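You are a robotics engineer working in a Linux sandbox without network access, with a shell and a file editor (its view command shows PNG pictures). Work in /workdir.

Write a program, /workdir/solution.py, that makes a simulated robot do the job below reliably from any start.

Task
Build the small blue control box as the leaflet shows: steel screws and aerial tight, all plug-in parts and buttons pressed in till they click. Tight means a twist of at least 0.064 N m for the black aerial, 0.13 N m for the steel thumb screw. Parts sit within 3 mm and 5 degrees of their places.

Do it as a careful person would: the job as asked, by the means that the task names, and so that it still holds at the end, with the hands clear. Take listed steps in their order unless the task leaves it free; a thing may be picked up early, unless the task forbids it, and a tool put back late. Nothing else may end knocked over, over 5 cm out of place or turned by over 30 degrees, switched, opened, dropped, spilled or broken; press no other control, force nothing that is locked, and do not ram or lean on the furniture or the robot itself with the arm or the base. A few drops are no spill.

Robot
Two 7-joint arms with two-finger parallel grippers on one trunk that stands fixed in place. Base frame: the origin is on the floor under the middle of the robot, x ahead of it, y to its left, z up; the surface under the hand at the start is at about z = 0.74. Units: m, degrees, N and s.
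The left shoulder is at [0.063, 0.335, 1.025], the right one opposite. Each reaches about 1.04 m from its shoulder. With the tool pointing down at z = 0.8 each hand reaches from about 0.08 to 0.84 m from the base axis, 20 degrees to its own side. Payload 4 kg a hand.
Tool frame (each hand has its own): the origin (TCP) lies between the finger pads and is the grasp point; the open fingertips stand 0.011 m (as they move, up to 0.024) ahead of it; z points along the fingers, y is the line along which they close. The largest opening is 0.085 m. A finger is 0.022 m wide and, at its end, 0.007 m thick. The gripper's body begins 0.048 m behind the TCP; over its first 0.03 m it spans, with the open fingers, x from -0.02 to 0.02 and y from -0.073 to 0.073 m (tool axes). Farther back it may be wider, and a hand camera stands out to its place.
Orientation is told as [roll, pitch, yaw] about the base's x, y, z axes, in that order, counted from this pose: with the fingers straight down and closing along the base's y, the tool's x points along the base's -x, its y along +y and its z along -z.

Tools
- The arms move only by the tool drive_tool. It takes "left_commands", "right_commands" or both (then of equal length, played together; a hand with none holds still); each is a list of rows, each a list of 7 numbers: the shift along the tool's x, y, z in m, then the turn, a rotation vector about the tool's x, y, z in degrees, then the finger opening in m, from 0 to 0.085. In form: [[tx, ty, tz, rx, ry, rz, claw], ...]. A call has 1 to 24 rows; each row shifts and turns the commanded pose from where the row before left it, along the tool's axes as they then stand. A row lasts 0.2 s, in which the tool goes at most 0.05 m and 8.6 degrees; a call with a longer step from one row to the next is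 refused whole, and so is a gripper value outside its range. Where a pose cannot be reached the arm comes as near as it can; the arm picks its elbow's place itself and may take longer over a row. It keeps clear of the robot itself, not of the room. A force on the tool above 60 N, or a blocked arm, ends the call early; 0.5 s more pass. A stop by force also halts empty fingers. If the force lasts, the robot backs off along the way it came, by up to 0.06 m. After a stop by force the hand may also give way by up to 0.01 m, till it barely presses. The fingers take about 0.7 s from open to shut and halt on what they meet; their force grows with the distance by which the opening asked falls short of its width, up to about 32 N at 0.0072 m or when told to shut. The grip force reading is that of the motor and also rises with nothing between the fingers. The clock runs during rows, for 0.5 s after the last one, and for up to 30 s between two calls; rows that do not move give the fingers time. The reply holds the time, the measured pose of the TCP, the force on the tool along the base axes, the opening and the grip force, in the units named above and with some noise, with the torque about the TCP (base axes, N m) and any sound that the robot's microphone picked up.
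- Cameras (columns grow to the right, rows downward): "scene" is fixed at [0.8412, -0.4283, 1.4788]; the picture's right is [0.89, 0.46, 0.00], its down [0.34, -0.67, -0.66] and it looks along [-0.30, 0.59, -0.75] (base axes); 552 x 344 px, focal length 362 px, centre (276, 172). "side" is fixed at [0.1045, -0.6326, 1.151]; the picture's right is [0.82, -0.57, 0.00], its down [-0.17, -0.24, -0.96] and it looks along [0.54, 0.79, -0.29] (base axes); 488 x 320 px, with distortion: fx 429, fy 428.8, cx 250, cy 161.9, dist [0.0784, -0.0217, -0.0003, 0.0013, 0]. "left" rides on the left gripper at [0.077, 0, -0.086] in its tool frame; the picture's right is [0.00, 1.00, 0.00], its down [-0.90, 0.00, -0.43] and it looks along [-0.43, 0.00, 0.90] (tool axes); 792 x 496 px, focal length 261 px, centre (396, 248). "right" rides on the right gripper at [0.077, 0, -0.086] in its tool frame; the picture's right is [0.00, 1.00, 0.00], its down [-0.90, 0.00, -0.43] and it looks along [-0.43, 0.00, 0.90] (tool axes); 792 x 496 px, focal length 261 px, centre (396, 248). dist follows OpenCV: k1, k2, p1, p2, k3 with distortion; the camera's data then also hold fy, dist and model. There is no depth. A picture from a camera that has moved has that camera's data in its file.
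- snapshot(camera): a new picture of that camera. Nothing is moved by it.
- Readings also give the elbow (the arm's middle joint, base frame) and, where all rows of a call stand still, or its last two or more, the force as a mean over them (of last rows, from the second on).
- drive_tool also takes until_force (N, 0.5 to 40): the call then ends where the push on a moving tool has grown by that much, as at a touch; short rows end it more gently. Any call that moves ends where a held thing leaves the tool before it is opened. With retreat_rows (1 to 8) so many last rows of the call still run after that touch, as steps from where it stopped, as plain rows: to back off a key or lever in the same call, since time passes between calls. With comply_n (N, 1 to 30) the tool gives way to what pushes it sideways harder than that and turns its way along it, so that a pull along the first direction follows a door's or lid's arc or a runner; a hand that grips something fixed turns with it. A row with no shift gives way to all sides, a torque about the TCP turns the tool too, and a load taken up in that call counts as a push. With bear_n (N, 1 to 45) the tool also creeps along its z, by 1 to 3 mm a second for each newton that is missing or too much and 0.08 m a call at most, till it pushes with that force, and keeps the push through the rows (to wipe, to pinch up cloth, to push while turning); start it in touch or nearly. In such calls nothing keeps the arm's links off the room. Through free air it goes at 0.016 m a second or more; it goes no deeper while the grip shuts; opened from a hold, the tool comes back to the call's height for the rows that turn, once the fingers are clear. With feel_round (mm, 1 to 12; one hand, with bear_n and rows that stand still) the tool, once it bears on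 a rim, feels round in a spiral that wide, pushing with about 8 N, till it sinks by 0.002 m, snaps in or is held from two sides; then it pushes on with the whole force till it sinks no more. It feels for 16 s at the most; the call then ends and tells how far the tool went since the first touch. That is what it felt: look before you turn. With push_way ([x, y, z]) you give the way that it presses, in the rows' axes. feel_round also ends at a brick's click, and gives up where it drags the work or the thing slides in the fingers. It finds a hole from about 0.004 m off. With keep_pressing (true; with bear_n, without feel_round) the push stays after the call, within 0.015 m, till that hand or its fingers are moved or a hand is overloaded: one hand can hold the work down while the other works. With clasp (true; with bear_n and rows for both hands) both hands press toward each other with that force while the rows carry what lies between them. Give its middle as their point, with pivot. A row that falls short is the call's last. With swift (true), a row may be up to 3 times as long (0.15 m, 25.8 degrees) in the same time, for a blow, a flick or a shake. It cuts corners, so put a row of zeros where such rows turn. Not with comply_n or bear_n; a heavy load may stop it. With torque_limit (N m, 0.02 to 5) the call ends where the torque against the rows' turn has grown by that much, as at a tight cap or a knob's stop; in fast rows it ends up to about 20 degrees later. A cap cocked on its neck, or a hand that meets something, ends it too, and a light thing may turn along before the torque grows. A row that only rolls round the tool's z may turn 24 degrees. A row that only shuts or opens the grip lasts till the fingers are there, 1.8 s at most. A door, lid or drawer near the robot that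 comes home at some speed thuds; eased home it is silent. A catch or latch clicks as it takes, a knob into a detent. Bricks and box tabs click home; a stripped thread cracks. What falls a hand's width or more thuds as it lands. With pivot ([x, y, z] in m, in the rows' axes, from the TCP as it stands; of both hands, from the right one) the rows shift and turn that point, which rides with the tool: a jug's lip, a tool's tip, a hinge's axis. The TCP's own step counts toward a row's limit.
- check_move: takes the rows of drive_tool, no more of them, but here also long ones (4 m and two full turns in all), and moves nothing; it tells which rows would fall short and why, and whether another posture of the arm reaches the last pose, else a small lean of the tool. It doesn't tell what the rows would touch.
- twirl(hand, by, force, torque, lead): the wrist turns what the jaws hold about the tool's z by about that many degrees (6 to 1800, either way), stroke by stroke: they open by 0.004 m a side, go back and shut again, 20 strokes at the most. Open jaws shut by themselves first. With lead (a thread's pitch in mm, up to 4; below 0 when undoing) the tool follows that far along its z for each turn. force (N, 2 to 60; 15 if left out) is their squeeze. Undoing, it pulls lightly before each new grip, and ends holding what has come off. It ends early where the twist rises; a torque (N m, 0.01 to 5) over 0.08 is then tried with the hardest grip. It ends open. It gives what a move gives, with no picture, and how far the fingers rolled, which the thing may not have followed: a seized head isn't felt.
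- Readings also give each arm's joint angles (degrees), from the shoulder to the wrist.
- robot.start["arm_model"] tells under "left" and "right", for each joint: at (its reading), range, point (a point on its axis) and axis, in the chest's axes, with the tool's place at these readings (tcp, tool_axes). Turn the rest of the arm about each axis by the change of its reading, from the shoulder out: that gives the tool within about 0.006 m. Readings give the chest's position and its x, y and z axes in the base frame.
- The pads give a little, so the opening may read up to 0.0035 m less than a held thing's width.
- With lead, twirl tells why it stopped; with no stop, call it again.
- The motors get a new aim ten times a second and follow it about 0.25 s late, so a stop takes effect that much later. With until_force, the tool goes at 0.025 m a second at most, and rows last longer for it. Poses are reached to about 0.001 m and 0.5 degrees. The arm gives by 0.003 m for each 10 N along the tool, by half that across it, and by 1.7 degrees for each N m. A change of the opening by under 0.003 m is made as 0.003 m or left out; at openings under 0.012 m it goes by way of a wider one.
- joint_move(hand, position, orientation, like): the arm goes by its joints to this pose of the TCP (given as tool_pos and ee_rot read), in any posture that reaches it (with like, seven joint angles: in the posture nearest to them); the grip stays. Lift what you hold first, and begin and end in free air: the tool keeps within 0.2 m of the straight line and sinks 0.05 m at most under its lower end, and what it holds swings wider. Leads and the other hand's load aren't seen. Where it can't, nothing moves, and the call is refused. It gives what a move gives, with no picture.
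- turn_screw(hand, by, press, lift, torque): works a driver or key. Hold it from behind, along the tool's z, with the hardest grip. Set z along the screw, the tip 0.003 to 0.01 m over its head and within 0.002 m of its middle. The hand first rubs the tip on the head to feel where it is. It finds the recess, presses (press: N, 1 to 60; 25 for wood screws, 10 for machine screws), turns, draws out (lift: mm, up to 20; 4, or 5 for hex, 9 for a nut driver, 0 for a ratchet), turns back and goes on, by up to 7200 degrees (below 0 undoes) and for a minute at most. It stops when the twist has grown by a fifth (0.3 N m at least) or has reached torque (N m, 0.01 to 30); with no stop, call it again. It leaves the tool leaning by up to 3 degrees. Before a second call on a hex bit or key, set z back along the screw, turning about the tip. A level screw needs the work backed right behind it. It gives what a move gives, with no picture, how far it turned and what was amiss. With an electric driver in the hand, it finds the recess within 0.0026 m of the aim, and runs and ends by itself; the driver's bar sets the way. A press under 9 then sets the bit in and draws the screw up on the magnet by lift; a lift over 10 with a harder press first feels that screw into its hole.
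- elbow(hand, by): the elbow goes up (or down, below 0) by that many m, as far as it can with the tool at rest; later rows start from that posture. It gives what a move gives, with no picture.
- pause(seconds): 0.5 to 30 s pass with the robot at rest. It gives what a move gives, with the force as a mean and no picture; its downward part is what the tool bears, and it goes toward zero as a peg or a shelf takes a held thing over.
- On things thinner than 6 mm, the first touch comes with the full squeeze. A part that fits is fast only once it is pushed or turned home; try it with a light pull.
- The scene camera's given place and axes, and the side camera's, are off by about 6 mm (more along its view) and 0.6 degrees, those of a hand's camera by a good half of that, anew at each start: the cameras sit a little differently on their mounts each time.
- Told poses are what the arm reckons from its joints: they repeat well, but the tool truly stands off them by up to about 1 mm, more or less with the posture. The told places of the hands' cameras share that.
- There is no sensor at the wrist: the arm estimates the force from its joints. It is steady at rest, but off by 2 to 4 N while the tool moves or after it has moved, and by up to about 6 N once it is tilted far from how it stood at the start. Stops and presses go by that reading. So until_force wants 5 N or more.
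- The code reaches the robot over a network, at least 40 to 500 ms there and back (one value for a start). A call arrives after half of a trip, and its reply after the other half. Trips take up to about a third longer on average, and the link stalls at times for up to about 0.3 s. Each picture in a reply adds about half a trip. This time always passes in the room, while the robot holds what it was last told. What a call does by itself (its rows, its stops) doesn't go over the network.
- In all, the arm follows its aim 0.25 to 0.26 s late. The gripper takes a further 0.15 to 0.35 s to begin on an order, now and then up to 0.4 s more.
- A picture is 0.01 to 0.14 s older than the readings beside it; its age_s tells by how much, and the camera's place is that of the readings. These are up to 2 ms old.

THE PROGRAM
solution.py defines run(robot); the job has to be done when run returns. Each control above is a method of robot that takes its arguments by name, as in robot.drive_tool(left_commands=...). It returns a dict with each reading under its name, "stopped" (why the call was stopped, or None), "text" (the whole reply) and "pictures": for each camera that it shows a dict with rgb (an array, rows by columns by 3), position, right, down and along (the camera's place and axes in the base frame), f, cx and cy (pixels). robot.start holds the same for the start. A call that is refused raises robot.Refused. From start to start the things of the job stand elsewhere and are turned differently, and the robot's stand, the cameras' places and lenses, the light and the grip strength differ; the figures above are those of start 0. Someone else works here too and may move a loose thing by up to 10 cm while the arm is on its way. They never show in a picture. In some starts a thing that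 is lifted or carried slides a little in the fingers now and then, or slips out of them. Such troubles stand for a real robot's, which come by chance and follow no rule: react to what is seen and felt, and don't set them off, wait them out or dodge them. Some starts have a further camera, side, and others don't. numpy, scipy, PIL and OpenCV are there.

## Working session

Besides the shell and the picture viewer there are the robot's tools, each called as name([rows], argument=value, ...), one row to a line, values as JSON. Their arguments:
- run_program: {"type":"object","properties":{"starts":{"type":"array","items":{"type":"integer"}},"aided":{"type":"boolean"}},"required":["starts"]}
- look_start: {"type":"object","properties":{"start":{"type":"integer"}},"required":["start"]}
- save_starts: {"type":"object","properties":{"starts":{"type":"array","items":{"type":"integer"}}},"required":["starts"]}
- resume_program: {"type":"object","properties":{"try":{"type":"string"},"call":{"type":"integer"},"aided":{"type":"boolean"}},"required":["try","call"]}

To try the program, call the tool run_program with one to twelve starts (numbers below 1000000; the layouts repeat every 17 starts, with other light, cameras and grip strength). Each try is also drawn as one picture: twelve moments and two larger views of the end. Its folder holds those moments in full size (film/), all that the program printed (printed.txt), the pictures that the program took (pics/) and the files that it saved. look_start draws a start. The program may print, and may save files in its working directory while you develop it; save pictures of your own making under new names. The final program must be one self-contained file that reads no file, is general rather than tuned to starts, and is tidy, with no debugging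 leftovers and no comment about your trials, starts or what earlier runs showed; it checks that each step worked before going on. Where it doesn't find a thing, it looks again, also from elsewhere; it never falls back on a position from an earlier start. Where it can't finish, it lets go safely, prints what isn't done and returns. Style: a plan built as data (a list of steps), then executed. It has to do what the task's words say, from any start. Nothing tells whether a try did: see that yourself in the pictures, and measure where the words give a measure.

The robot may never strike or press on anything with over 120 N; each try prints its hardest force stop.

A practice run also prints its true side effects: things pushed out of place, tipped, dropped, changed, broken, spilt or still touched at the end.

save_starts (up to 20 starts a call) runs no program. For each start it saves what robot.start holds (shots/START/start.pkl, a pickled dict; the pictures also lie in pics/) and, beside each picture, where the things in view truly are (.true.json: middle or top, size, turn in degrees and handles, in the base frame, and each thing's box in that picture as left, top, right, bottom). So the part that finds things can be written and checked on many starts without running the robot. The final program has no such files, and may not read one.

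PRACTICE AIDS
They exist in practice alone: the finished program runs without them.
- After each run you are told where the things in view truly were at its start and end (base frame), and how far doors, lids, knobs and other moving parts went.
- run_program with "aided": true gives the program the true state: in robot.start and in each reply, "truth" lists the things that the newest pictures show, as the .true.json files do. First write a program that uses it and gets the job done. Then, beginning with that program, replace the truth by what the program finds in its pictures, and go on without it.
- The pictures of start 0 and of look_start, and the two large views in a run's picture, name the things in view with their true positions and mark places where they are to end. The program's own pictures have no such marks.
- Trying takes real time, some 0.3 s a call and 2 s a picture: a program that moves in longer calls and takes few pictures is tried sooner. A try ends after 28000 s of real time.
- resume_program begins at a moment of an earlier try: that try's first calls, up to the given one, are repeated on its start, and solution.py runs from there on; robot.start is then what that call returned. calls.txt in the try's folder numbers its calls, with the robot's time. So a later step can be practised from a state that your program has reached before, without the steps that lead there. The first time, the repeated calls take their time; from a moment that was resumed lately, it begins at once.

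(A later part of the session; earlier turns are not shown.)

```bash
cd /workdir; cat src/d_view.py src/e_fit.py src/e_tumble.py
```

```text
# ---------------------------------------------------------------- pictures

MOUNT = shift(76.8, 0, -86.2) @ turn(Y, -25.5) @ turn(Z, 90)
MAT = np.array([0.435, 0.55, 0.5])

# Once the mat is brought to its own colour: hue; saturation and value facing up; the same facing sideways.
COLOURS = {
    'mat': [(110, 180), (0.1, 0.4), (0.15, 0.9), (0.1, 0.4), (0.15, 0.9)],
    'blue': [(205, 250), (0.22, 1), (0.05, 9), (0.25, 1), (0.05, 9)],
    'yellow': [(41, 72), (0.3, 1), (0.4, 9), (0.3, 1), (0.15, 9)],
    'orange': [(17, 40), (0.3, 1), (0.4, 9), (0.3, 1), (0.15, 9)],
    'red': [(-25, 16), (0.3, 1), (0.3, 9), (0.3, 1), (0.1, 9)],
    'purple': [(255, 320), (0.18, 1), (0.2, 9), (0.1, 1), (0.05, 9)],
    'green': [(95, 143), (0.17, 1), (0.15, 9), (0.2, 1), (0.1, 9)],
    'varnish': [(95, 147), (0.08, 1), (0.15, 9), (0.2, 1), (0.1, 9)],
    'white': [(-30, 330), (0, 0.17), (0.68, 9), (0, 0.22), (0.25, 9)],
    'steel': [(-30, 330), (0, 0.13), (0.48, 9), (0, 0.36), (0.12, 9)],
    'grey': [(-30, 330), (0, 0.11), (0.33, 0.85), (0, 0.14), (0.15, 0.7)],
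    'black': [(-30, 330), (0, 0.15), (0, 0.58), (0, 0.45), (0, 0.33)],
}

# Edges of one open finger in the tool frame, each from end to end with the finger on its right.
FINGER_EDGES = np.array([
    [9.91, -50.48, 9.04, 9.62, -44.33, 9.14], [4.9, -42.57, 11.22, -9.93, -42.83, 11.51],
    [-11.29, -42.71, 8.51, -11.05, -42.54, -21.92], [11.94, -70.38, -65.65, 11.73, -73.79, -40.51],
    [17.03, -28.98, -67.53, 16.96, -38.54, -56.32], [16.47, -30.26, -47.83, 16.67, -20.65, -59.07],
    [-12.24, -62.28, -38.41, -12.44, -60.37, -54.21], [6.66, -69.07, -33.67, 6.8, -63.3, -31.79],
    [9.17, -19.63, -47.79, 10.17, -11.55, -48.33], [8.65, -12.7, -47.27, 10.3, -6.33, -48.63],
    [6.64, -56.01, -19.46, 6.89, -55.76, -9.13]]).reshape(-1, 2, 3)


def sample(image, pixels):
    pixels = pixels.astype(np.float32)
    return cv2.remap(image, pixels[..., 0], pixels[..., 1], cv2.INTER_CUBIC, borderMode=cv2.BORDER_REPLICATE)


class Camera:
    """A pinhole at a pose."""

    def __init__(self, picture, pose):
        self.pose = pose
        self.focal = picture['f']
        self.centre = np.array([picture['cx'], picture['cy']]) - 0.5
        self.frame = np.array(picture['rgb'].shape[1::-1])

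    @property
    def eye(self):
        return self.pose[:3, 3]

    def project(self, points):
        ahead = (points - self.eye) @ self.pose[:3, :3]
        return self.centre + self.focal * ahead[..., :2] / np.maximum(ahead[..., 2:], 1)

    def ground(self, points):
        """The spots of the table that lie behind the points."""
        return self.eye + (points - self.eye) * (self.eye[2] - TABLE) / (self.eye[2] - points[..., 2:])

    def across(self, points, tangents):
        """Pixels of edge points, the edges' normals there, and how far a millimetre's shift moves each edge."""
        pixels = self.project(points)
        along = unit(self.project(points + 0.1 * tangents) - pixels)
        normals = np.column_stack([along[:, 1], -along[:, 0]])
        rates = np.column_stack([np.sum((self.project(points + 0.1 * axis) - pixels) * normals, 1) for axis in (X, Y, Z)])
        return pixels, normals, 10 * rates


def nearest_edges(image, pixels, normals, reach, rising=False):
    """How far along each normal the likeliest edge lies, and its contrast."""
    steps = np.arange(-np.ceil(reach) - 1, np.ceil(reach) + 1.1, 0.5)
    lines = pixels[:, None] + normals[:, None] * steps[:, None]
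    aside = (normals[:, ::-1] * [-1, 1])[:, None]
    profile = sum(sample(image, lines + k * aside) for k in (-1, 0, 1)) / 3
    slope = profile[:, 2:] - profile[:, :-2]
    slope = slope.mean(2) if rising else np.linalg.norm(slope, axis=2)
    before, here, after = slope[:, :-2], slope[:, 1:-1], slope[:, 2:]
    peaks = np.maximum(here, 0) * (here >= before) * (here > after)
    best = np.arange(len(pixels)), np.argmax(np.sqrt(peaks) * np.exp(-(steps[2:-2] / reach) ** 2), 1)
    nudge = (before - after)[best] / (before + after - 2 * here - 1e-9)[best] / 4
    return steps[2:-2][best[1]] + nudge.clip(-0.25, 0.25), peaks[best] / (profile[:, 2:-2][best].max(1) + 0.2)


def levers(points, rates):
    """How far each edge moves in its picture for each of the six parts of a twist."""
    return np.hstack([rates, np.radians(np.cross(points, rates))])


def settle(rows, offsets, weights, reach, slack, moved):
    """The small step that best lays the edges on those found, at a cost for leaving the first guess."""
    rows = rows * slack
    step = np.zeros(len(slack))
    for scale in reach * np.array([1, 0.5, 0.3, 0.25, 0.25]):
        weighted = rows.T * weights / (1 + ((offsets - rows @ step) / scale) ** 2)
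        step = np.linalg.solve(weighted @ rows + np.eye(len(slack)), weighted @ offsets - moved / (slack + 1e-9))
    return step * slack


def calibrate(picture):
    """Where a hand's camera sits in the tool frame, from its picture of the open fingers."""
    image = cv2.GaussianBlur(picture['rgb'].max(2).astype(np.float32) / 255, (0, 0), 0.5)
    edges = np.vstack([FINGER_EDGES, FINGER_EDGES[:, ::-1] * [1, -1, 1]])
    tangents = np.repeat(edges[:, 1] - edges[:, 0], 10, 0)
    points = np.repeat(edges[:, 0], 10, 0) + tangents * np.tile(np.linspace(0, 1, 10), len(edges))[:, None]
    points, tangents = place(inverse(MOUNT), points), unit(tangents) @ MOUNT[:3, :3]
    camera = Camera(picture, np.eye(4))
    _, normals, _ = camera.across(points, tangents)
    guesses = np.array(list(product(*[np.arange(-8, 8.1, 0.8)] * 2, np.arange(-12, 12.1, 1.5))))
    pixels = camera.project(points + guesses[:, None])
    slopes = np.gradient(cv2.GaussianBlur(np.log(image + 0.04), (0, 0), 2))[::-1]
    rises = sum(sample(slope, pixels) * normal for slope, normal in zip(slopes, normals.T))
    moved = np.r_[guesses[rises.clip(-0.08, 0.12).mean(1).argmax()], 0, 0, 0]
    for reach in (8, 5, 3, 2, 2, 2):
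        now = place(twist(moved), points)
        pixels, normals, rates = camera.across(now, tangents)
        offsets, contrasts = nearest_edges(np.dstack([image] * 2), pixels, normals, reach, rising=True)
        weights = 10.0 * (contrasts > 0.06) * (pixels[:, 1] < camera.frame[1] - 4)
        moved += settle(levers(now, rates), offsets, weights, reach * 0.7, np.array([3, 3, 5, 0.4, 0.4, 0.4]), moved)
    return MOUNT @ inverse(twist(moved)) @ shift(0, 0, -1.1)


class View(Camera):
    """A hand camera's picture, balanced on the mat's colour and sorted into colour classes."""

    def __init__(self, picture, pose, hand):
        super().__init__(picture, pose)
        self.hand = hand
        self.clear = np.pad(np.ones(self.frame[::-1] - 6, np.uint8), 3)
        for block in hand.shape.blocks:
            corners = place(hand.pose, np.array(list(product(*(block + [[-1], [1]]).T))))
            cv2.fillConvexPoly(self.clear, cv2.convexHull(self.project(corners).astype(np.int32)), 0)
        rgb = cv2.GaussianBlur(picture['rgb'].astype(np.float32), (0, 0), 0.6)
        spots = np.array(list(product(range(280, 800, 8), range(-300, 400, 8), [TABLE])))
        colours = self.look_up(rgb, spots[self.open_to(spots)])
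        greenish = colours[(colours.argmax(1) == 1) & (colours[:, 1] > 50)]
        self.image = rgb * (MAT / (np.median(greenish, 0) if len(greenish) > 20 else 255 * MAT)).astype(np.float32)
        hue, saturation, value = cv2.split(cv2.cvtColor(self.image, cv2.COLOR_RGB2HSV))
        hue = (hue + 30) % 360 - 30
        saturation *= value / (value + 0.03)
        self.classes = np.zeros(hue.shape, np.int32)
        for index, (ranges, side) in enumerate(product(COLOURS.values(), ([0, 1, 2], [0, 3, 4]))):
            member = np.ones(hue.shape, bool)
            for plane, (low, high) in zip((hue, saturation, value), np.take(ranges, side, 0)):
                member &= (plane >= low) & (plane <= high)
            self.classes |= member.astype(np.int32) << index

    def look_up(self, plane, points):
        pixels = np.clip(self.project(points) + 0.5, 0, self.frame - 1).astype(int)
        return plane[pixels[..., 1], pixels[..., 0]]

    def open_to(self, points):
        """Whether far points fall in the picture and beside the fingers."""
        return self.look_up(self.clear, points) > 0

    def sees(self, points, others=()):
        pixels = self.project(points)
        seen = np.all((pixels > 4) & (pixels < self.frame - 5), 1)
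        for body in [self.hand, *others]:
            seen[seen] = ~body.hides(points[seen], self.eye)
        return seen

    def shows(self, points, flags):
        """Whether the pixel of each point is in one of the flagged colour classes."""
        return self.look_up(self.classes, points) & flags > 0

    def edges(self, body, others, reach):
        """The body's edge points in sight, their rates, and the offsets and weights of the edges near them."""
        points, tangents = body.shape.outline(place(inverse(body.pose), self.eye))
        points, tangents = place(body.pose, points), tangents @ body.pose[:3, :3].T
        seen = self.sees(points, others)
        if not seen.any():
            return np.zeros((0, 3)), np.zeros((0, 3)), np.zeros(0), np.zeros(0)
        pixels, normals, rates = self.across(points[seen], tangents[seen])
        offsets, contrasts = nearest_edges(self.image, pixels, normals, reach)
        return points[seen], rates, offsets, np.clip((contrasts - 0.025) / 0.08, 0, 1)

    def skin(self, body, others):
        """The body's skin in sight: its points, how squarely they face the camera, and their colour flags."""
        shape = body.shape
        points, normals = place(body.pose, shape.skin), shape.normals @ body.pose[:3, :3].T
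        facing = np.sum(normals * unit(self.eye - points), 1)
        seen = facing > 0.1
        seen[seen] = ~shape.hides(shape.skin[seen], place(inverse(body.pose), self.eye)) & self.sees(points[seen], others)
        flags = colour_flags(shape.colours[seen])
        return points[seen], facing[seen], flags * (normals[seen, 2] > 0.3) + 2 * flags * (normals[seen, 2] < 0.8)

    def colours(self, body, others):
        """For the body's coloured skin in sight: how squarely it faces the camera, and whether its colour is right."""
        points, facing, flags = self.skin(body, others)
        return facing[flags > 0], self.shows(points, flags)[flags > 0]

    def strange(self, bodies):
        """The colour classes of the pixels that neither the mat nor one of the bodies accounts for."""
        expected = np.zeros_like(self.classes)
        for body in bodies:
            points, _, flags = self.skin(body, [other for other in in_the_way(body, [self], bodies) if other is not body])
            radius = int(1.5 + self.focal * body.shape.pitch / np.linalg.norm(body.middle - self.eye))
            for (u, v), flag in zip(self.project(points).round().astype(int), flags):
                expected[max(v - radius, 0):v + radius + 1, max(u - radius, 0):u + radius + 1] |= flag or colour_flags('grey')
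        sideways = 2 * colour_flags(list(COLOURS)).sum() * (self.classes & colour_flags('mat') > 0)
        return np.where(self.classes & expected, 0, self.classes & ~sideways) * self.clear


def colour_flags(colours):
    """The flag of each colour facing up; the next higher flag stands for it facing sideways."""
    return (np.asarray(colours)[..., None] == list(COLOURS)) @ 4 ** np.arange(len(COLOURS))


# ---------------------------------------------------------------- finding things

LEVEL = np.array([10, 10, 0, 0, 0, 15.0])
LOOSE = np.array([10, 10, 6, 10, 10, 15.0])
first = itemgetter(0)


def in_the_way(body, views, others):
    """Those of the others that stand near the lines of sight to the body."""
    lines = np.vstack([np.linspace(body.middle, view.eye, 12) for view in views])
    return [other for other in others
            if np.linalg.norm(lines - other.middle, axis=1).min() < other.shape.size + body.shape.size]


def fit(body, views, others=(), slack=LEVEL, reaches=(6, 4, 2.5, 2, 1.5)):
    """The body moved so that its edges lie on those in the views."""
    others = in_the_way(body, views, others)
    moved = np.zeros(6)
    for reach in reaches:
        points, rates, offsets, weights = map(np.concatenate, zip(*[view.edges(body, others, reach) for view in views]))
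        step = settle(levers(points - body.middle, rates), offsets, 2 * weights, reach, slack, moved)
        body = body.nudged(step)
        moved += step
    return body


def compare(body, views, others):
    """How well each edge point is met, and each skin point's weight and match. A view may be off by a little."""
    others = in_the_way(body, views, others)
    edges, colours = [], []
    for view in views:
        own = fit(body, [view], others, np.array([0.4, 0.4, 0.4, 0, 0, 0]), (3,))
        _, _, offsets, weights = view.edges(own, others, 2)
        edges.append(weights * np.exp(-(offsets / 1.1) ** 2))
        colours.append(view.colours(own, others))
    return np.concatenate(edges), *np.hstack(colours)


def likeness(body, views, others=(), leniency=0.0):
    """From 0 to 1, how well the views show the body's edges and colours."""
    edges, facing, right = compare(body, views, others)
    return edges.sum() / (len(edges) + 3) * (leniency + (1 - leniency) * (facing @ right) / (facing.sum() + 1))


def evidence(body, views, others):
    """What speaks for the body less what speaks against it, so that a hidden body gains nothing."""
    edges, facing, right = compare(body, views, others)
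    return (np.mean(edges - 0.25) * len(edges) / len(body.shape.edge_points)
            + 2 * facing @ (right - 0.7) / len(body.shape.skin)) / len(views) if len(edges) else 0.0


CELL = 4
GRID = np.stack(np.meshgrid(np.arange(200, 1000, CELL), np.arange(-480, 640, CELL), [TABLE], indexing='ij'), -1)[:, :, 0]


def cells_of(points):
    cells = np.clip(np.round((points[..., :2] - GRID[0, 0, :2]) / CELL), 0, np.array(GRID.shape[:2]) - 1).astype(int)
    return cells[..., 0], cells[..., 1]


def on_grid(plane, points):
    return plane[cells_of(points)]


def footprint(bodies):
    """The cells of the grid that the bodies cover."""
    cells = np.zeros(GRID.shape[:2], np.uint8)
    for body in bodies:
        outline = np.round((body.points - GRID[0, 0]) / CELL)[:, 1::-1].astype(np.int32)
        cv2.fillConvexPoly(cells, cv2.convexHull(outline), 1)
    return cells > 0


def best_views(body, views, others):
    """The three nearest views that show most of the body."""
    points = body.points[::7]
    others = in_the_way(body, views, others)
    merits = [view.sees(points, others).mean() ** 3 / np.linalg.norm(view.eye - body.middle) for view in views]
    return [views[k] for k in np.argsort(merits)[::-1][:3] if merits[k] > 0.1 * max(merits)]


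def say(view, points, table):
    """How much the view counts for each point: nothing if hidden, little if it is not seen against the table."""
    return view.open_to(points) * np.where(on_grid(table, view.ground(points)), 1, 0.05)


def likely_spots(body, views, cells, table):
    """Where in these cells a patch of the body's colour and size stands out at the height of its top."""
    points = GRID + (body.points[:, 2].max() - TABLE) * Z
    hits, looks = np.zeros((2, *GRID.shape[:2]))
    for view in views:
        weights = say(view, points, table)
        hits += weights * view.shows(points, colour_flags(body.shape.tops).sum())
        looks += weights
    share = cells * (hits / (looks + 0.3)) ** 2
    width = np.sqrt(np.prod(np.ptp(body.points[:, :2], axis=0))) / CELL
    contrast = ndimage.gaussian_filter(share, width / 4) - ndimage.gaussian_filter(share, width)
    peaks = (contrast == ndimage.maximum_filter(contrast, int(width) + 2)) & (contrast > max(0.01, 0.1 * contrast.max()))
    return GRID[peaks][np.argsort(-contrast[peaks])[:10]]


def align(body, views):
    """The body shifted and turned on the table so that its colours fall best on those in the views."""
    shape = body.shape
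    picks = np.flatnonzero(shape.colours != 'any')
    picks = picks[::1 + len(picks) // 250]
    upright = shape.round and body.pose[2, 2] > 0.99
    for pitch, yaws in [(shape.size / 6, range(0, 360, 15)), (shape.size / 20, range(-12, 13, 4))]:
        offsets = pitch * np.array(list(product(range(-3, 4), range(-3, 4), [0])))
        poses = [body.nudged(np.r_[0, 0, 0, yaw * Z]).pose for yaw in ([0] if upright else yaws)]
        scores = np.zeros((len(poses), len(offsets)))
        for (index, pose), view in product(enumerate(poses), views):
            points, normals = place(pose, shape.skin[picks]), shape.normals[picks] @ pose[:3, :3].T
            facing = np.sum(normals * unit(view.eye - points), 1)
            front = facing > 0
            flags = colour_flags(shape.colours[picks[front]]) << (normals[front, 2] < 0.7)
            scores[index] += (view.shows(points[front] + offsets[:, None], flags) - 0.5) @ facing[front]
        index, offset = np.unravel_index(scores.argmax(), scores.shape)
        body = Body(shape, shift(offsets[offset]) @ poses[index])
    return body


def best_of(bodies, views, others, slack=LEVEL, reaches=(6, 4, 2.5, 2, 1.5), leniency=0.0):
    """The likeness and the fitted body of whichever first guess comes out best."""
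    fits = [fit(body, views, others, slack, reaches) for body in bodies]
    return max([(likeness(body, views, others, leniency), body) for body in fits], key=first)


def quarter_turns(body):
    spin = shift(body.shape.middle)
    return [Body(body.shape, body.pose @ spin @ turn(Z, yaw) @ inverse(spin))
            for yaw in ([0] if body.shape.round else range(0, 360, 90))]


def search(shape, stances, views, others, table):
    """The likeness and body of the best match; a stance is a pose, its slack and the cells where it may be."""
    best, chosen = (0.0, None), []
    for pose, slack, cells in stances:
        body = Body(shape, pose)
        for spot in likely_spots(body, views, cells, table):
            guess = Body(shape, shift(*(spot - body.middle)[:2], 0) @ body.pose)
            near = best_views(guess, views, others)
            if near:
                match = best_of([align(guess, near)] + [guess] * shape.round, near, others, slack, (9, 6, 4, 2.5, 2))
                if match[0] > best[0] and all(other.gap_to(match[1].middle[None]) > 0 for other in others):
                    best, chosen = match, [near, others, slack]
    return best_of(quarter_turns(best[1]), *chosen) if chosen else best


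# ---------------------------------------------------------------- finding what has fallen

CUBE_TURNS = Rotation.create_group('O')
HALF_TURNS = Rotation.from_rotvec(np.pi * np.array([0 * X, X, Y, Z]))


def sightings(shape, planes, cells, table):
    """Points over these cells where the views agree on the shape's colour, the strongest first."""
    voxels = GRID[cells] + np.arange(2, 76, CELL)[:, None, None] * Z
    hits, looks = np.zeros((2, *voxels.shape[:2]))
    for view, plane in planes.items():
        weights = say(view, voxels, table)
        hits += weights * (view.look_up(plane, voxels) & colour_flags(shape.tops).sum() > 0)
        looks += weights
    share = np.zeros((len(voxels), *cells.shape))
    share[:, cells] = (hits / (looks + 0.7)) ** 3
    density = ndimage.gaussian_filter(share, 1.2)
    peaks = (density == ndimage.maximum_filter(density, 9)) & (density > 0.03 * density.max())
    return voxels[peaks[:, cells]][np.argsort(-density[:, cells][peaks[:, cells]])]


def bodies_at(shape, middles, attitudes):
    poses = np.tile(np.eye(4), (len(attitudes), 1, 1))
    poses[:, :3, :3], poses[:, :3, 3] = attitudes.as_matrix(), middles - attitudes.apply(shape.middle)
    return [Body(shape, pose) for pose in poses]


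def tumble(shape, spot, planes):
    """Bodies near the spot, flat on each face or askew, that have been shaken into the patches of their colours."""
    chance = np.random.default_rng(0)
    picks = chance.permutation(np.flatnonzero(shape.colours != 'any'))[:90]
    flags = 3 * colour_flags(shape.colours[picks])

    def rate(middles, attitudes):
        matrices = attitudes.as_matrix().transpose(0, 2, 1)
        points, normals = middles[:, None] + (shape.skin[picks] - shape.middle) @ matrices, shape.normals[picks] @ matrices
        merits = -3 * (TABLE - 1 - points[..., 2]).clip(0).sum(1)
        for view, plane in planes.items():
            facing = np.einsum('nij,nj->ni', normals, unit(view.eye - middles)).clip(0)
            merits += np.sum(facing * (2 * view.shows(points, flags) - 2 + (view.look_up(plane, points) & flags > 0)), 1)
        return merits

    def shake(attitudes, axes, count):
        anchors = chance.choice(shape.skin[np.isin(shape.colours, shape.tops)], len(attitudes))
        middles = spot - attitudes.apply(anchors - shape.middle) * chance.random((len(attitudes), 1))
        merits = rate(middles, attitudes)
        for keep, step in zip(count * np.array([16, 12, 8, 6, 4, 2, 1]), [1, 0.7, 0.5, 0.35, 0.25, 0.15, 0.1]):
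            parents = np.repeat(np.argsort(-merits)[:keep], 16)
            noise = step * chance.normal(size=(len(parents), 6)) * (np.arange(len(parents)) % 16 > 0)[:, None]
            middles = middles[parents] + 0.2 * shape.size * noise[:, :3]
            attitudes = Rotation.from_rotvec(0.25 * noise[:, 3:] * axes) * attitudes[parents]
            merits = rate(middles, attitudes)
            best = merits.reshape(keep, 16).argmax(1) + 16 * np.arange(keep)
            middles, attitudes, merits = middles[best], attitudes[best], merits[best]
        return bodies_at(shape, middles, attitudes)

    yaws = Rotation.from_rotvec(chance.uniform(0, 2 * np.pi, (400, 1)) * Z)
    faces = Rotation.from_rotvec([0 * X, 180 * X, 90 * X, 90 * Y], degrees=True)
    return sum((shake(yaws * face, Z, 2) for face in faces), shake(Rotation.random(2000, chance), X + Y + Z, 7))


def levelled(body):
    """The body turned so that its axis that was nearest to vertical is so."""
    steepest = np.abs(body.pose[2, :3]).argmax()
    axis = body.pose[:3, steepest] * np.sign(body.pose[2, steepest])
    return body.nudged(np.r_[0, 0, 0, unit(np.cross(axis, Z)) * angle(axis, Z)])


def unrolled(body):
    """A round body turned about its axis so that its y axis is level."""
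    roll = np.degrees(np.arctan2(body.pose[2, 1], body.pose[2, 0]))
    return Body(body.shape, body.pose @ turn(Z, roll * body.shape.round))


def turned(body, turns):
    return bodies_at(body.shape, body.middle, Rotation.from_matrix(body.pose[:3, :3]) * turns)


def best_attitude(guesses, views, others, axis):
    """The evidence and the fitted body of the best guess, whichever way up; in doubt it keeps nearest to the axis."""
    def best(bodies, slack=LOOSE):
        fits = [unrolled(fit(body, views, others, slack, (6, 4, 3, 2.5, 2, 1.5))) for body in bodies]
        return max([(evidence(body, views, others) + 0.008 * body.pose[:3, 2] @ axis, body) for body in fits], key=first)

    _, body = best(guesses)
    _, body = best(turned(body, CUBE_TURNS))
    score, body = best(turned(body, HALF_TURNS))
    level_score, level = best([levelled(body)], LEVEL + np.r_[Z, 0, 0, 0])
    body = level if level_score > score - 0.04 and angle(level.pose[:3, 2], body.pose[:3, 2]) < 7 else body
    above = body.points[:, 2].min() - TABLE
    return score, Body(body.shape, raised(body.pose, -above if above < 2 else 0))
```

```bash
cd /workdir; cat src/f_room.py src/g_parts.py src/k_kin.py src/l_arm.py
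```

```text
class Room:
    """What stays where it is: the wall on the left, the leaflets that lean back, other kit beyond the tape."""

    WALL_BEHIND_MAT = 45
    OVER_TAPE = 50
    LEAFLET_SLOPE = np.tan(np.radians(30))
    FLOOR = colour_flags(['mat', 'yellow']).sum()

    def __init__(self, views, bodies):
        self.mat = np.any([view.open_to(GRID) & view.shows(GRID, self.FLOOR) for view in views], 0)
        patches, _ = ndimage.label(ndimage.grey_opening(self.mat, size=3))
        table = (patches == np.bincount(patches[patches > 0]).argmax()) | footprint(bodies)
        self.beyond = ndimage.grey_opening(~table, size=21)
        edge = np.median([row[inside, 1].max() for row, inside in zip(GRID, ~self.beyond) if inside.any()])
        self.wall = edge + self.WALL_BEHIND_MAT
        leaflets = self.beyond & (GRID[..., 0] > 700) & (GRID[..., 1] < edge - 10)
        self.to_leaflet = CELL * ndimage.distance_transform_edt(~leaflets)
        tape = np.any([view.open_to(GRID) & view.shows(GRID, colour_flags('yellow')) for view in views], 0).sum(0)
        border = GRID[0, tape.argmax(), 1] - self.OVER_TAPE if CELL * tape.max() > 120 else -np.inf
        self.ours = ~self.beyond & (GRID[..., 1] > border)
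        self.clutter = np.zeros((0, 3))

    def note_clutter(self, views, bodies):
        """Keep the points over the table where every view shows something other than the mat or the bodies."""
        voxels = GRID + np.arange(0, 80, 6)[:, None, None, None] * Z
        seen, empty = np.zeros((2, *voxels.shape[:3]), bool)
        for view in views:
            known = (view.classes & self.FLOOR > 0).astype(np.uint8)
            for body in bodies:
                cv2.fillConvexPoly(known, cv2.convexHull(view.project(body.points).astype(np.int32)), 1)
            known = cv2.dilate(known, np.ones((5, 5), np.uint8))
            in_sight = view.open_to(voxels)
            seen |= in_sight
            empty |= in_sight & ((view.look_up(known, voxels) > 0) | on_grid(self.beyond, view.ground(voxels)))
        self.clutter = voxels[ndimage.binary_opening(seen & ~empty, np.ones((1, 2, 2)))]

    def gap_to(self, points):
        feet = points - (points[:, 2:] - TABLE) * self.LEAFLET_SLOPE * X
        return np.minimum(self.wall - points[:, 1], 0.85 * on_grid(self.to_leaflet, feet) - 6)


# ---------------------------------------------------------------- the kit

def turns(axis, *angles):
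    return tuple(turn(axis, degrees) for degrees in angles)


ANY_YAW = turns(Z, *range(0, 360, 15))
AS_DRAWN, ALONG, ACROSS, ENDWISE = turns(Z, 0), turns(Z, 0, 180), turns(Z, 90, 270), turns(X, 90, 270)


@dataclass(eq=False)
class Grip:
    """The fingers close over this width round the centre, turned one of these ways, their tips past it by the depth."""
    centre: tuple
    depth: float
    width: float
    ways: tuple = ANY_YAW


@dataclass
class Seat:
    """A part's place on its host. Above it, the part stops at `rim` if it misses and at `meets` if it enters."""
    host: str
    at: tuple
    rim: float
    meets: float = 0.0
    ways: tuple = ANY_YAW


@dataclass(eq=False)
class Thing(Body):
    """A perch is another thing that it may stand on, and the height there. Toppled, it is tilted by `lies`."""
    name: str = ''
    grips: list = ()
    seat: Seat = None
    perch: tuple = ()
    lies: float = 0.0
    last: np.ndarray = None
    fallen: bool = False
    clicked: bool = False
    fitted: bool = False


def block_grips(shape, height, depth):
    length, width, tall = shape.high - shape.low
    return [Grip((0, 0, height), depth, width, ALONG), Grip((0, 0, height), depth, length, ACROSS),
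            Grip(shape.middle, 4, tall, ENDWISE)]


def new_kit():
    """All things by name, the large ones first."""
    kit = {
        'box': Thing(BOX, grips=[Grip((0, y, 36), 10, 3, ALONG) for y in (-53.5, 53.5)]
                     + [Grip((x, 0, 36), 10, 3, ACROSS) for x in (-78.5, 78.5)]),
        'lid': Thing(LID, grips=[Grip((-4, 18, 18), 6, 38)], seat=Seat('box', (0, 0, 38), 6, ways=AS_DRAWN)),
        'holder': Thing(HOLDER),
        'board': Thing(BOARD, grips=[Grip((-3, -2, 16), 3.5, 20, ALONG), Grip((-3, -2, 16), 3.5, 16, ACROSS)],
                       seat=Seat('box', (16, -4, 12), 7, ways=AS_DRAWN), perch=('rest', 12)),
        'rest': Thing(REST),
        'battery': Thing(BATTERY, grips=block_grips(BATTERY, 20, 7), seat=Seat('box', (-52, 6, 6), 7, 5.5, ALONG), lies=90),
        'relay': Thing(RELAY, grips=block_grips(RELAY, 20, 7), seat=Seat('board', (25, -8, 5), 6, 2, ALONG), lies=90),
        'mushroom': Thing(MUSHROOM, grips=[Grip((0, 0, 20), 6, 38), Grip((0, 0, 7), 3, 21)],
                          seat=Seat('lid', (-4, 18, 24), 7, 1), lies=62),
        'card': Thing(CARD, grips=[Grip((0, 0, 21), 7, 32, ACROSS), Grip((0, 0, 21), 7, 6, ALONG),
                                   Grip(CARD.middle, 1, 27, ENDWISE)],
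                      seat=Seat('board', (-3, 25, 4), 7, 5, ALONG), perch=('holder', 6), lies=90),
        'aerial': Thing(AERIAL, grips=[Grip((0, 0, 14), 6, 15)], seat=Seat('lid', (-60, 36, 13), 7, 3),
                        perch=('holder', 14), lies=90),
        'tile': Thing(TILE, grips=block_grips(TILE, 11, 4), seat=Seat('lid', (37, 16, 10), 5, 2, AS_DRAWN), lies=90),
    }
    for colour, (x, y) in STEMS.items():
        grips = [Grip((0, 0, 9), 5, 22), Grip((0, 0, 7.5), 5, 15, ENDWISE)]
        kit[colour + ' button'] = Thing(button(colour), grips=grips, seat=Seat('lid', (x, y, 14), 7, 1), lies=90)
    for name, (x, y) in zip(('first screw', 'second screw'), CORNERS):
        kit[name] = Thing(SCREW, grips=[Grip((0, 0, 20), 3, 18)], seat=Seat('lid', (x, y, 0), 10, 4.5), lies=63)
    return {name: replace(thing, name=name) for name, thing in kit.items()}

# ---------------------------------------------------------------- arms

class Chain:
    """Kinematics of one arm, for many postures at a time."""

    def __init__(self, start, side):
        model = start['arm_model'][side]
        chest = shift(1000 * np.array(start['chest position']))
        chest[:3, :3] = np.transpose(start['chest axes'])
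        tool = shift(1000 * np.array(model['tcp']))
        tool[:3, :3] = Rotation.from_matrix(np.transpose(model['tool_axes'])).as_matrix()
        self.tool = chest @ tool
        self.zero = np.array(model['at'])
        self.limits = np.array(model['range'])
        self.points = place(chest, 1000 * np.array(model['point']))
        self.axes = unit(np.array(model['axis'])) @ chest[:3, :3].T
        self.shoulder = self.points[1]
        self.hand_length = np.linalg.norm(self.tool[:3, 3] - self.points[5])
        self.reach = np.linalg.norm(np.diff(self.points[[1, 3, 5]], axis=0), axis=1).sum()

    def forward(self, postures):
        """Tool poses, joint places and joint axes."""
        frame = np.tile(np.eye(4), (len(postures), 1, 1))
        points, axes = [], []
        for change, point, axis in zip(np.radians(postures - self.zero).T, self.points, self.axes):
            points.append(frame[:, :3, :3] @ point + frame[:, :3, 3])
            axes.append(frame[:, :3, :3] @ axis)
            cross = np.cross(np.eye(3), axis)
            spin = np.sin(change)[:, None, None] * cross + (1 - np.cos(change))[:, None, None] * (cross @ cross)
            step = np.tile(np.eye(4), (len(postures), 1, 1))
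            step[:, :3, :3] += spin
            step[:, :3, 3] = -spin @ point
            frame = frame @ step
        return frame @ self.tool, np.stack(points, 1), np.stack(axes, 1)

    def solve(self, poses, swivel=0.0):
        """Elbow-up postures for the poses, and which of them keep well within the joints' ranges."""
        poses = np.asarray(poses)
        wrist = poses[:, :3, 3] - self.hand_length * poses[:, :3, 2] - self.shoulder
        q = np.tile([0.0, 45.0, swivel, 70.0, 0.0, 65.0, 0.0], (len(poses), 1))
        q[:, 0] = np.degrees(np.arctan2(wrist[:, 1], wrist[:, 0])) * self.axes[0, 2]
        now, _, axes = self.forward(q)
        q[:, 6] = np.degrees(np.arctan2(np.sum(np.cross(now[:, :3, 0], poses[:, :3, 0]) * axes[:, 6], 1),
                                        np.sum(now[:, :3, 0] * poses[:, :3, 0], 1)))
        free = [0, 1, 3, 4, 5, 6]
        for _ in range(16):
            now, points, axes = self.forward(q)
            spin = Rotation.from_matrix(poses[:, :3, :3] @ now[:, :3, :3].transpose(0, 2, 1)).as_rotvec()
            error = np.hstack([(poses - now)[:, :3, 3] / 1000, spin])
            solved = np.abs(error).max(1) < 3e-4
            if solved.all():
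                break
            rates = np.concatenate([np.cross(axes, now[:, None, :3, 3] - points) / 1000, axes], 2)[:, free]
            step = np.linalg.solve(rates @ rates.transpose(0, 2, 1) + 1e-5 * np.eye(6), rates @ error[..., None])
            step = np.degrees(step[..., 0])
            q[:, free] += step * np.minimum(1, 20 / (np.abs(step).max(1, keepdims=True) + 1e-9))
            q[:, 3] = np.maximum(q[:, 3], self.limits[3, 0])
        q[:, 6] = (q[:, 6] + 180) % 360 - 180
        margin = np.array([5, 5, 5, 14, 5, 5, 7])
        return q, solved & np.all((q > self.limits[:, 0] + margin) & (q < self.limits[:, 1] - margin), 1)



class Arm:
    """One arm with its hand and camera. It keeps track of the pose it was sent to and of what it holds."""

    def __init__(self, robot, side):
        self.robot, self.side, self.reply = robot, side, robot.start
        self.chain = Chain(robot.start, side)
        self.mount = calibrate(robot.start['pictures'][side])
        self.goal, self.opening = self.pose, OPEN
        self.held, self.load, self.width, self.clicked = None, None, 0.0, False

    def reading(self, name):
        return np.array(self.reply[f'{self.side}_{name}'])

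    @property
    def pose(self):
        pose = shift(1000 * self.reading('tool_pos'))
        pose[:3, :3] = Rotation.from_euler('xyz', self.reading('ee_rot'), degrees=True).as_matrix()
        return pose @ DOWN

    @property
    def gap(self):
        return 1000 * self.reading('finger_gap')

    def call(self, control, **arguments):
        try:
            self.reply = getattr(self.robot, control)(**arguments)
        except self.robot.Refused as refusal:
            raise NoWay(f'the {self.side} arm refused a move: {refusal}') from None
        if self.reply['stopped'] or 'out of reach' in self.reply['text']:
            self.goal = self.pose
        text = self.reply['text']
        self.clicked |= any(line.startswith('heard') and ('snap' in line or 'click' in line) for line in text.splitlines())
        if self.held and (not self.grips(self.width) or 'left the tool' in text):
            self.take_loss()
        return text

    def grips(self, width):
        return width - min(4, width / 2) < self.gap < width + 2.5

    def take_loss(self):
        """The load has slid. It is gone, unless the fingers have caught it by a thinner part."""
        thing, self.held = self.held, None
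        self.call('pause', seconds=1.5)
        if self.gap > 1.5:
            self.held, self.width = thing, float(self.gap)
            raise Trouble(f'the {thing.name} slid far in the fingers')
        thing.pose, thing.last, thing.fallen = None, self.pose @ self.load, True
        raise Lost(f'the {thing.name} slipped out of the fingers')

    def rows(self, rows, **options):
        commands = [[*map(float, row), self.opening / 1000] for row in rows]
        return self.call('drive_tool', **{self.side + '_commands': commands}, **options)

    def drive(self, goal, pace=30.0, rest=0, **options):
        """Go straight to the goal, so many millimetres a row, and stand for some rows. Tells whether it got there."""
        change = inverse(self.goal) @ goal
        spin = rotation(change)
        count = int(np.clip(np.ceil(max(distance(self.goal, goal) / pace, np.linalg.norm(spin) / 6)), 1, 24 - rest))
        rows = [np.r_[change[:3, 3] @ turn(spin, k / count)[:3, :3] / 1000, spin] / count for k in range(count)]
        self.goal = goal
        self.rows(rows + [np.zeros(6)] * rest, **options)
        return self.goal is goal

    def rise(self, height):
        self.drive(raised(self.goal, height), pace=15)

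    def lower(self, goal, pace, force):
        """Go down to the goal or to a touch that is felt twice. Tells the height that is left."""
        left = np.inf
        while not self.drive(goal, pace, until_force=force):
            before, left = left, self.pose[2, 3] - goal[2, 3]
            if before - left < 1.5:
                return left
        return 0.0

    def swing(self, goal, posture):
        """Go to the goal by the joints."""
        orientation = Rotation.from_matrix((goal @ DOWN)[:3, :3]).as_euler('xyz', degrees=True)
        self.goal = goal
        try:
            self.call('joint_move', hand=self.side, position=(goal[:3, 3] / 1000).tolist(),
                      orientation=orientation.tolist(), like=posture.tolist())
        finally:
            if distance(self.pose, goal) > 10:
                self.goal = self.pose
        if self.goal is not goal:
            raise Trouble(f'the {self.side} arm was stopped on its way')

    def set_opening(self, opening):
        self.opening = min(opening, OPEN)
        self.rows([np.zeros(6)])

    def press(self, force, **options):
        """Bear down with this force."""
        self.rows([np.zeros(6)] * 5, bear_n=force, push_way=(-Z @ self.goal[:3, :3]).tolist(), **options)
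        self.goal = self.pose

    def twirl(self, degrees, torque):
        """Turn what is between the fingers clockwise. Tells whether the twist rose to the torque."""
        self.held = None
        text = self.call('twirl', hand=self.side, by=degrees, force=15, torque=torque, lead=0.3)
        self.goal, self.opening = self.pose, float(self.gap)
        if self.gap < 5:
            raise Lost('there is nothing between the fingers to turn')
        return 'rose to the torque' in text

    def look(self):
        self.call('pause', seconds=0.5)
        picture = self.robot.snapshot(camera=self.side)['pictures'][self.side]
        tool = shift(self.pose[:3, 3])
        axes = Rotation.from_matrix(np.transpose([picture['right'], picture['down'], picture['along']]))
        tool[:3, :3] = axes.as_matrix() @ MOUNT[:3, :3].T
        gap = self.width if self.held else self.gap
        return View(picture, tool @ self.mount, Body(fingers(round(float(gap))), tool))
```

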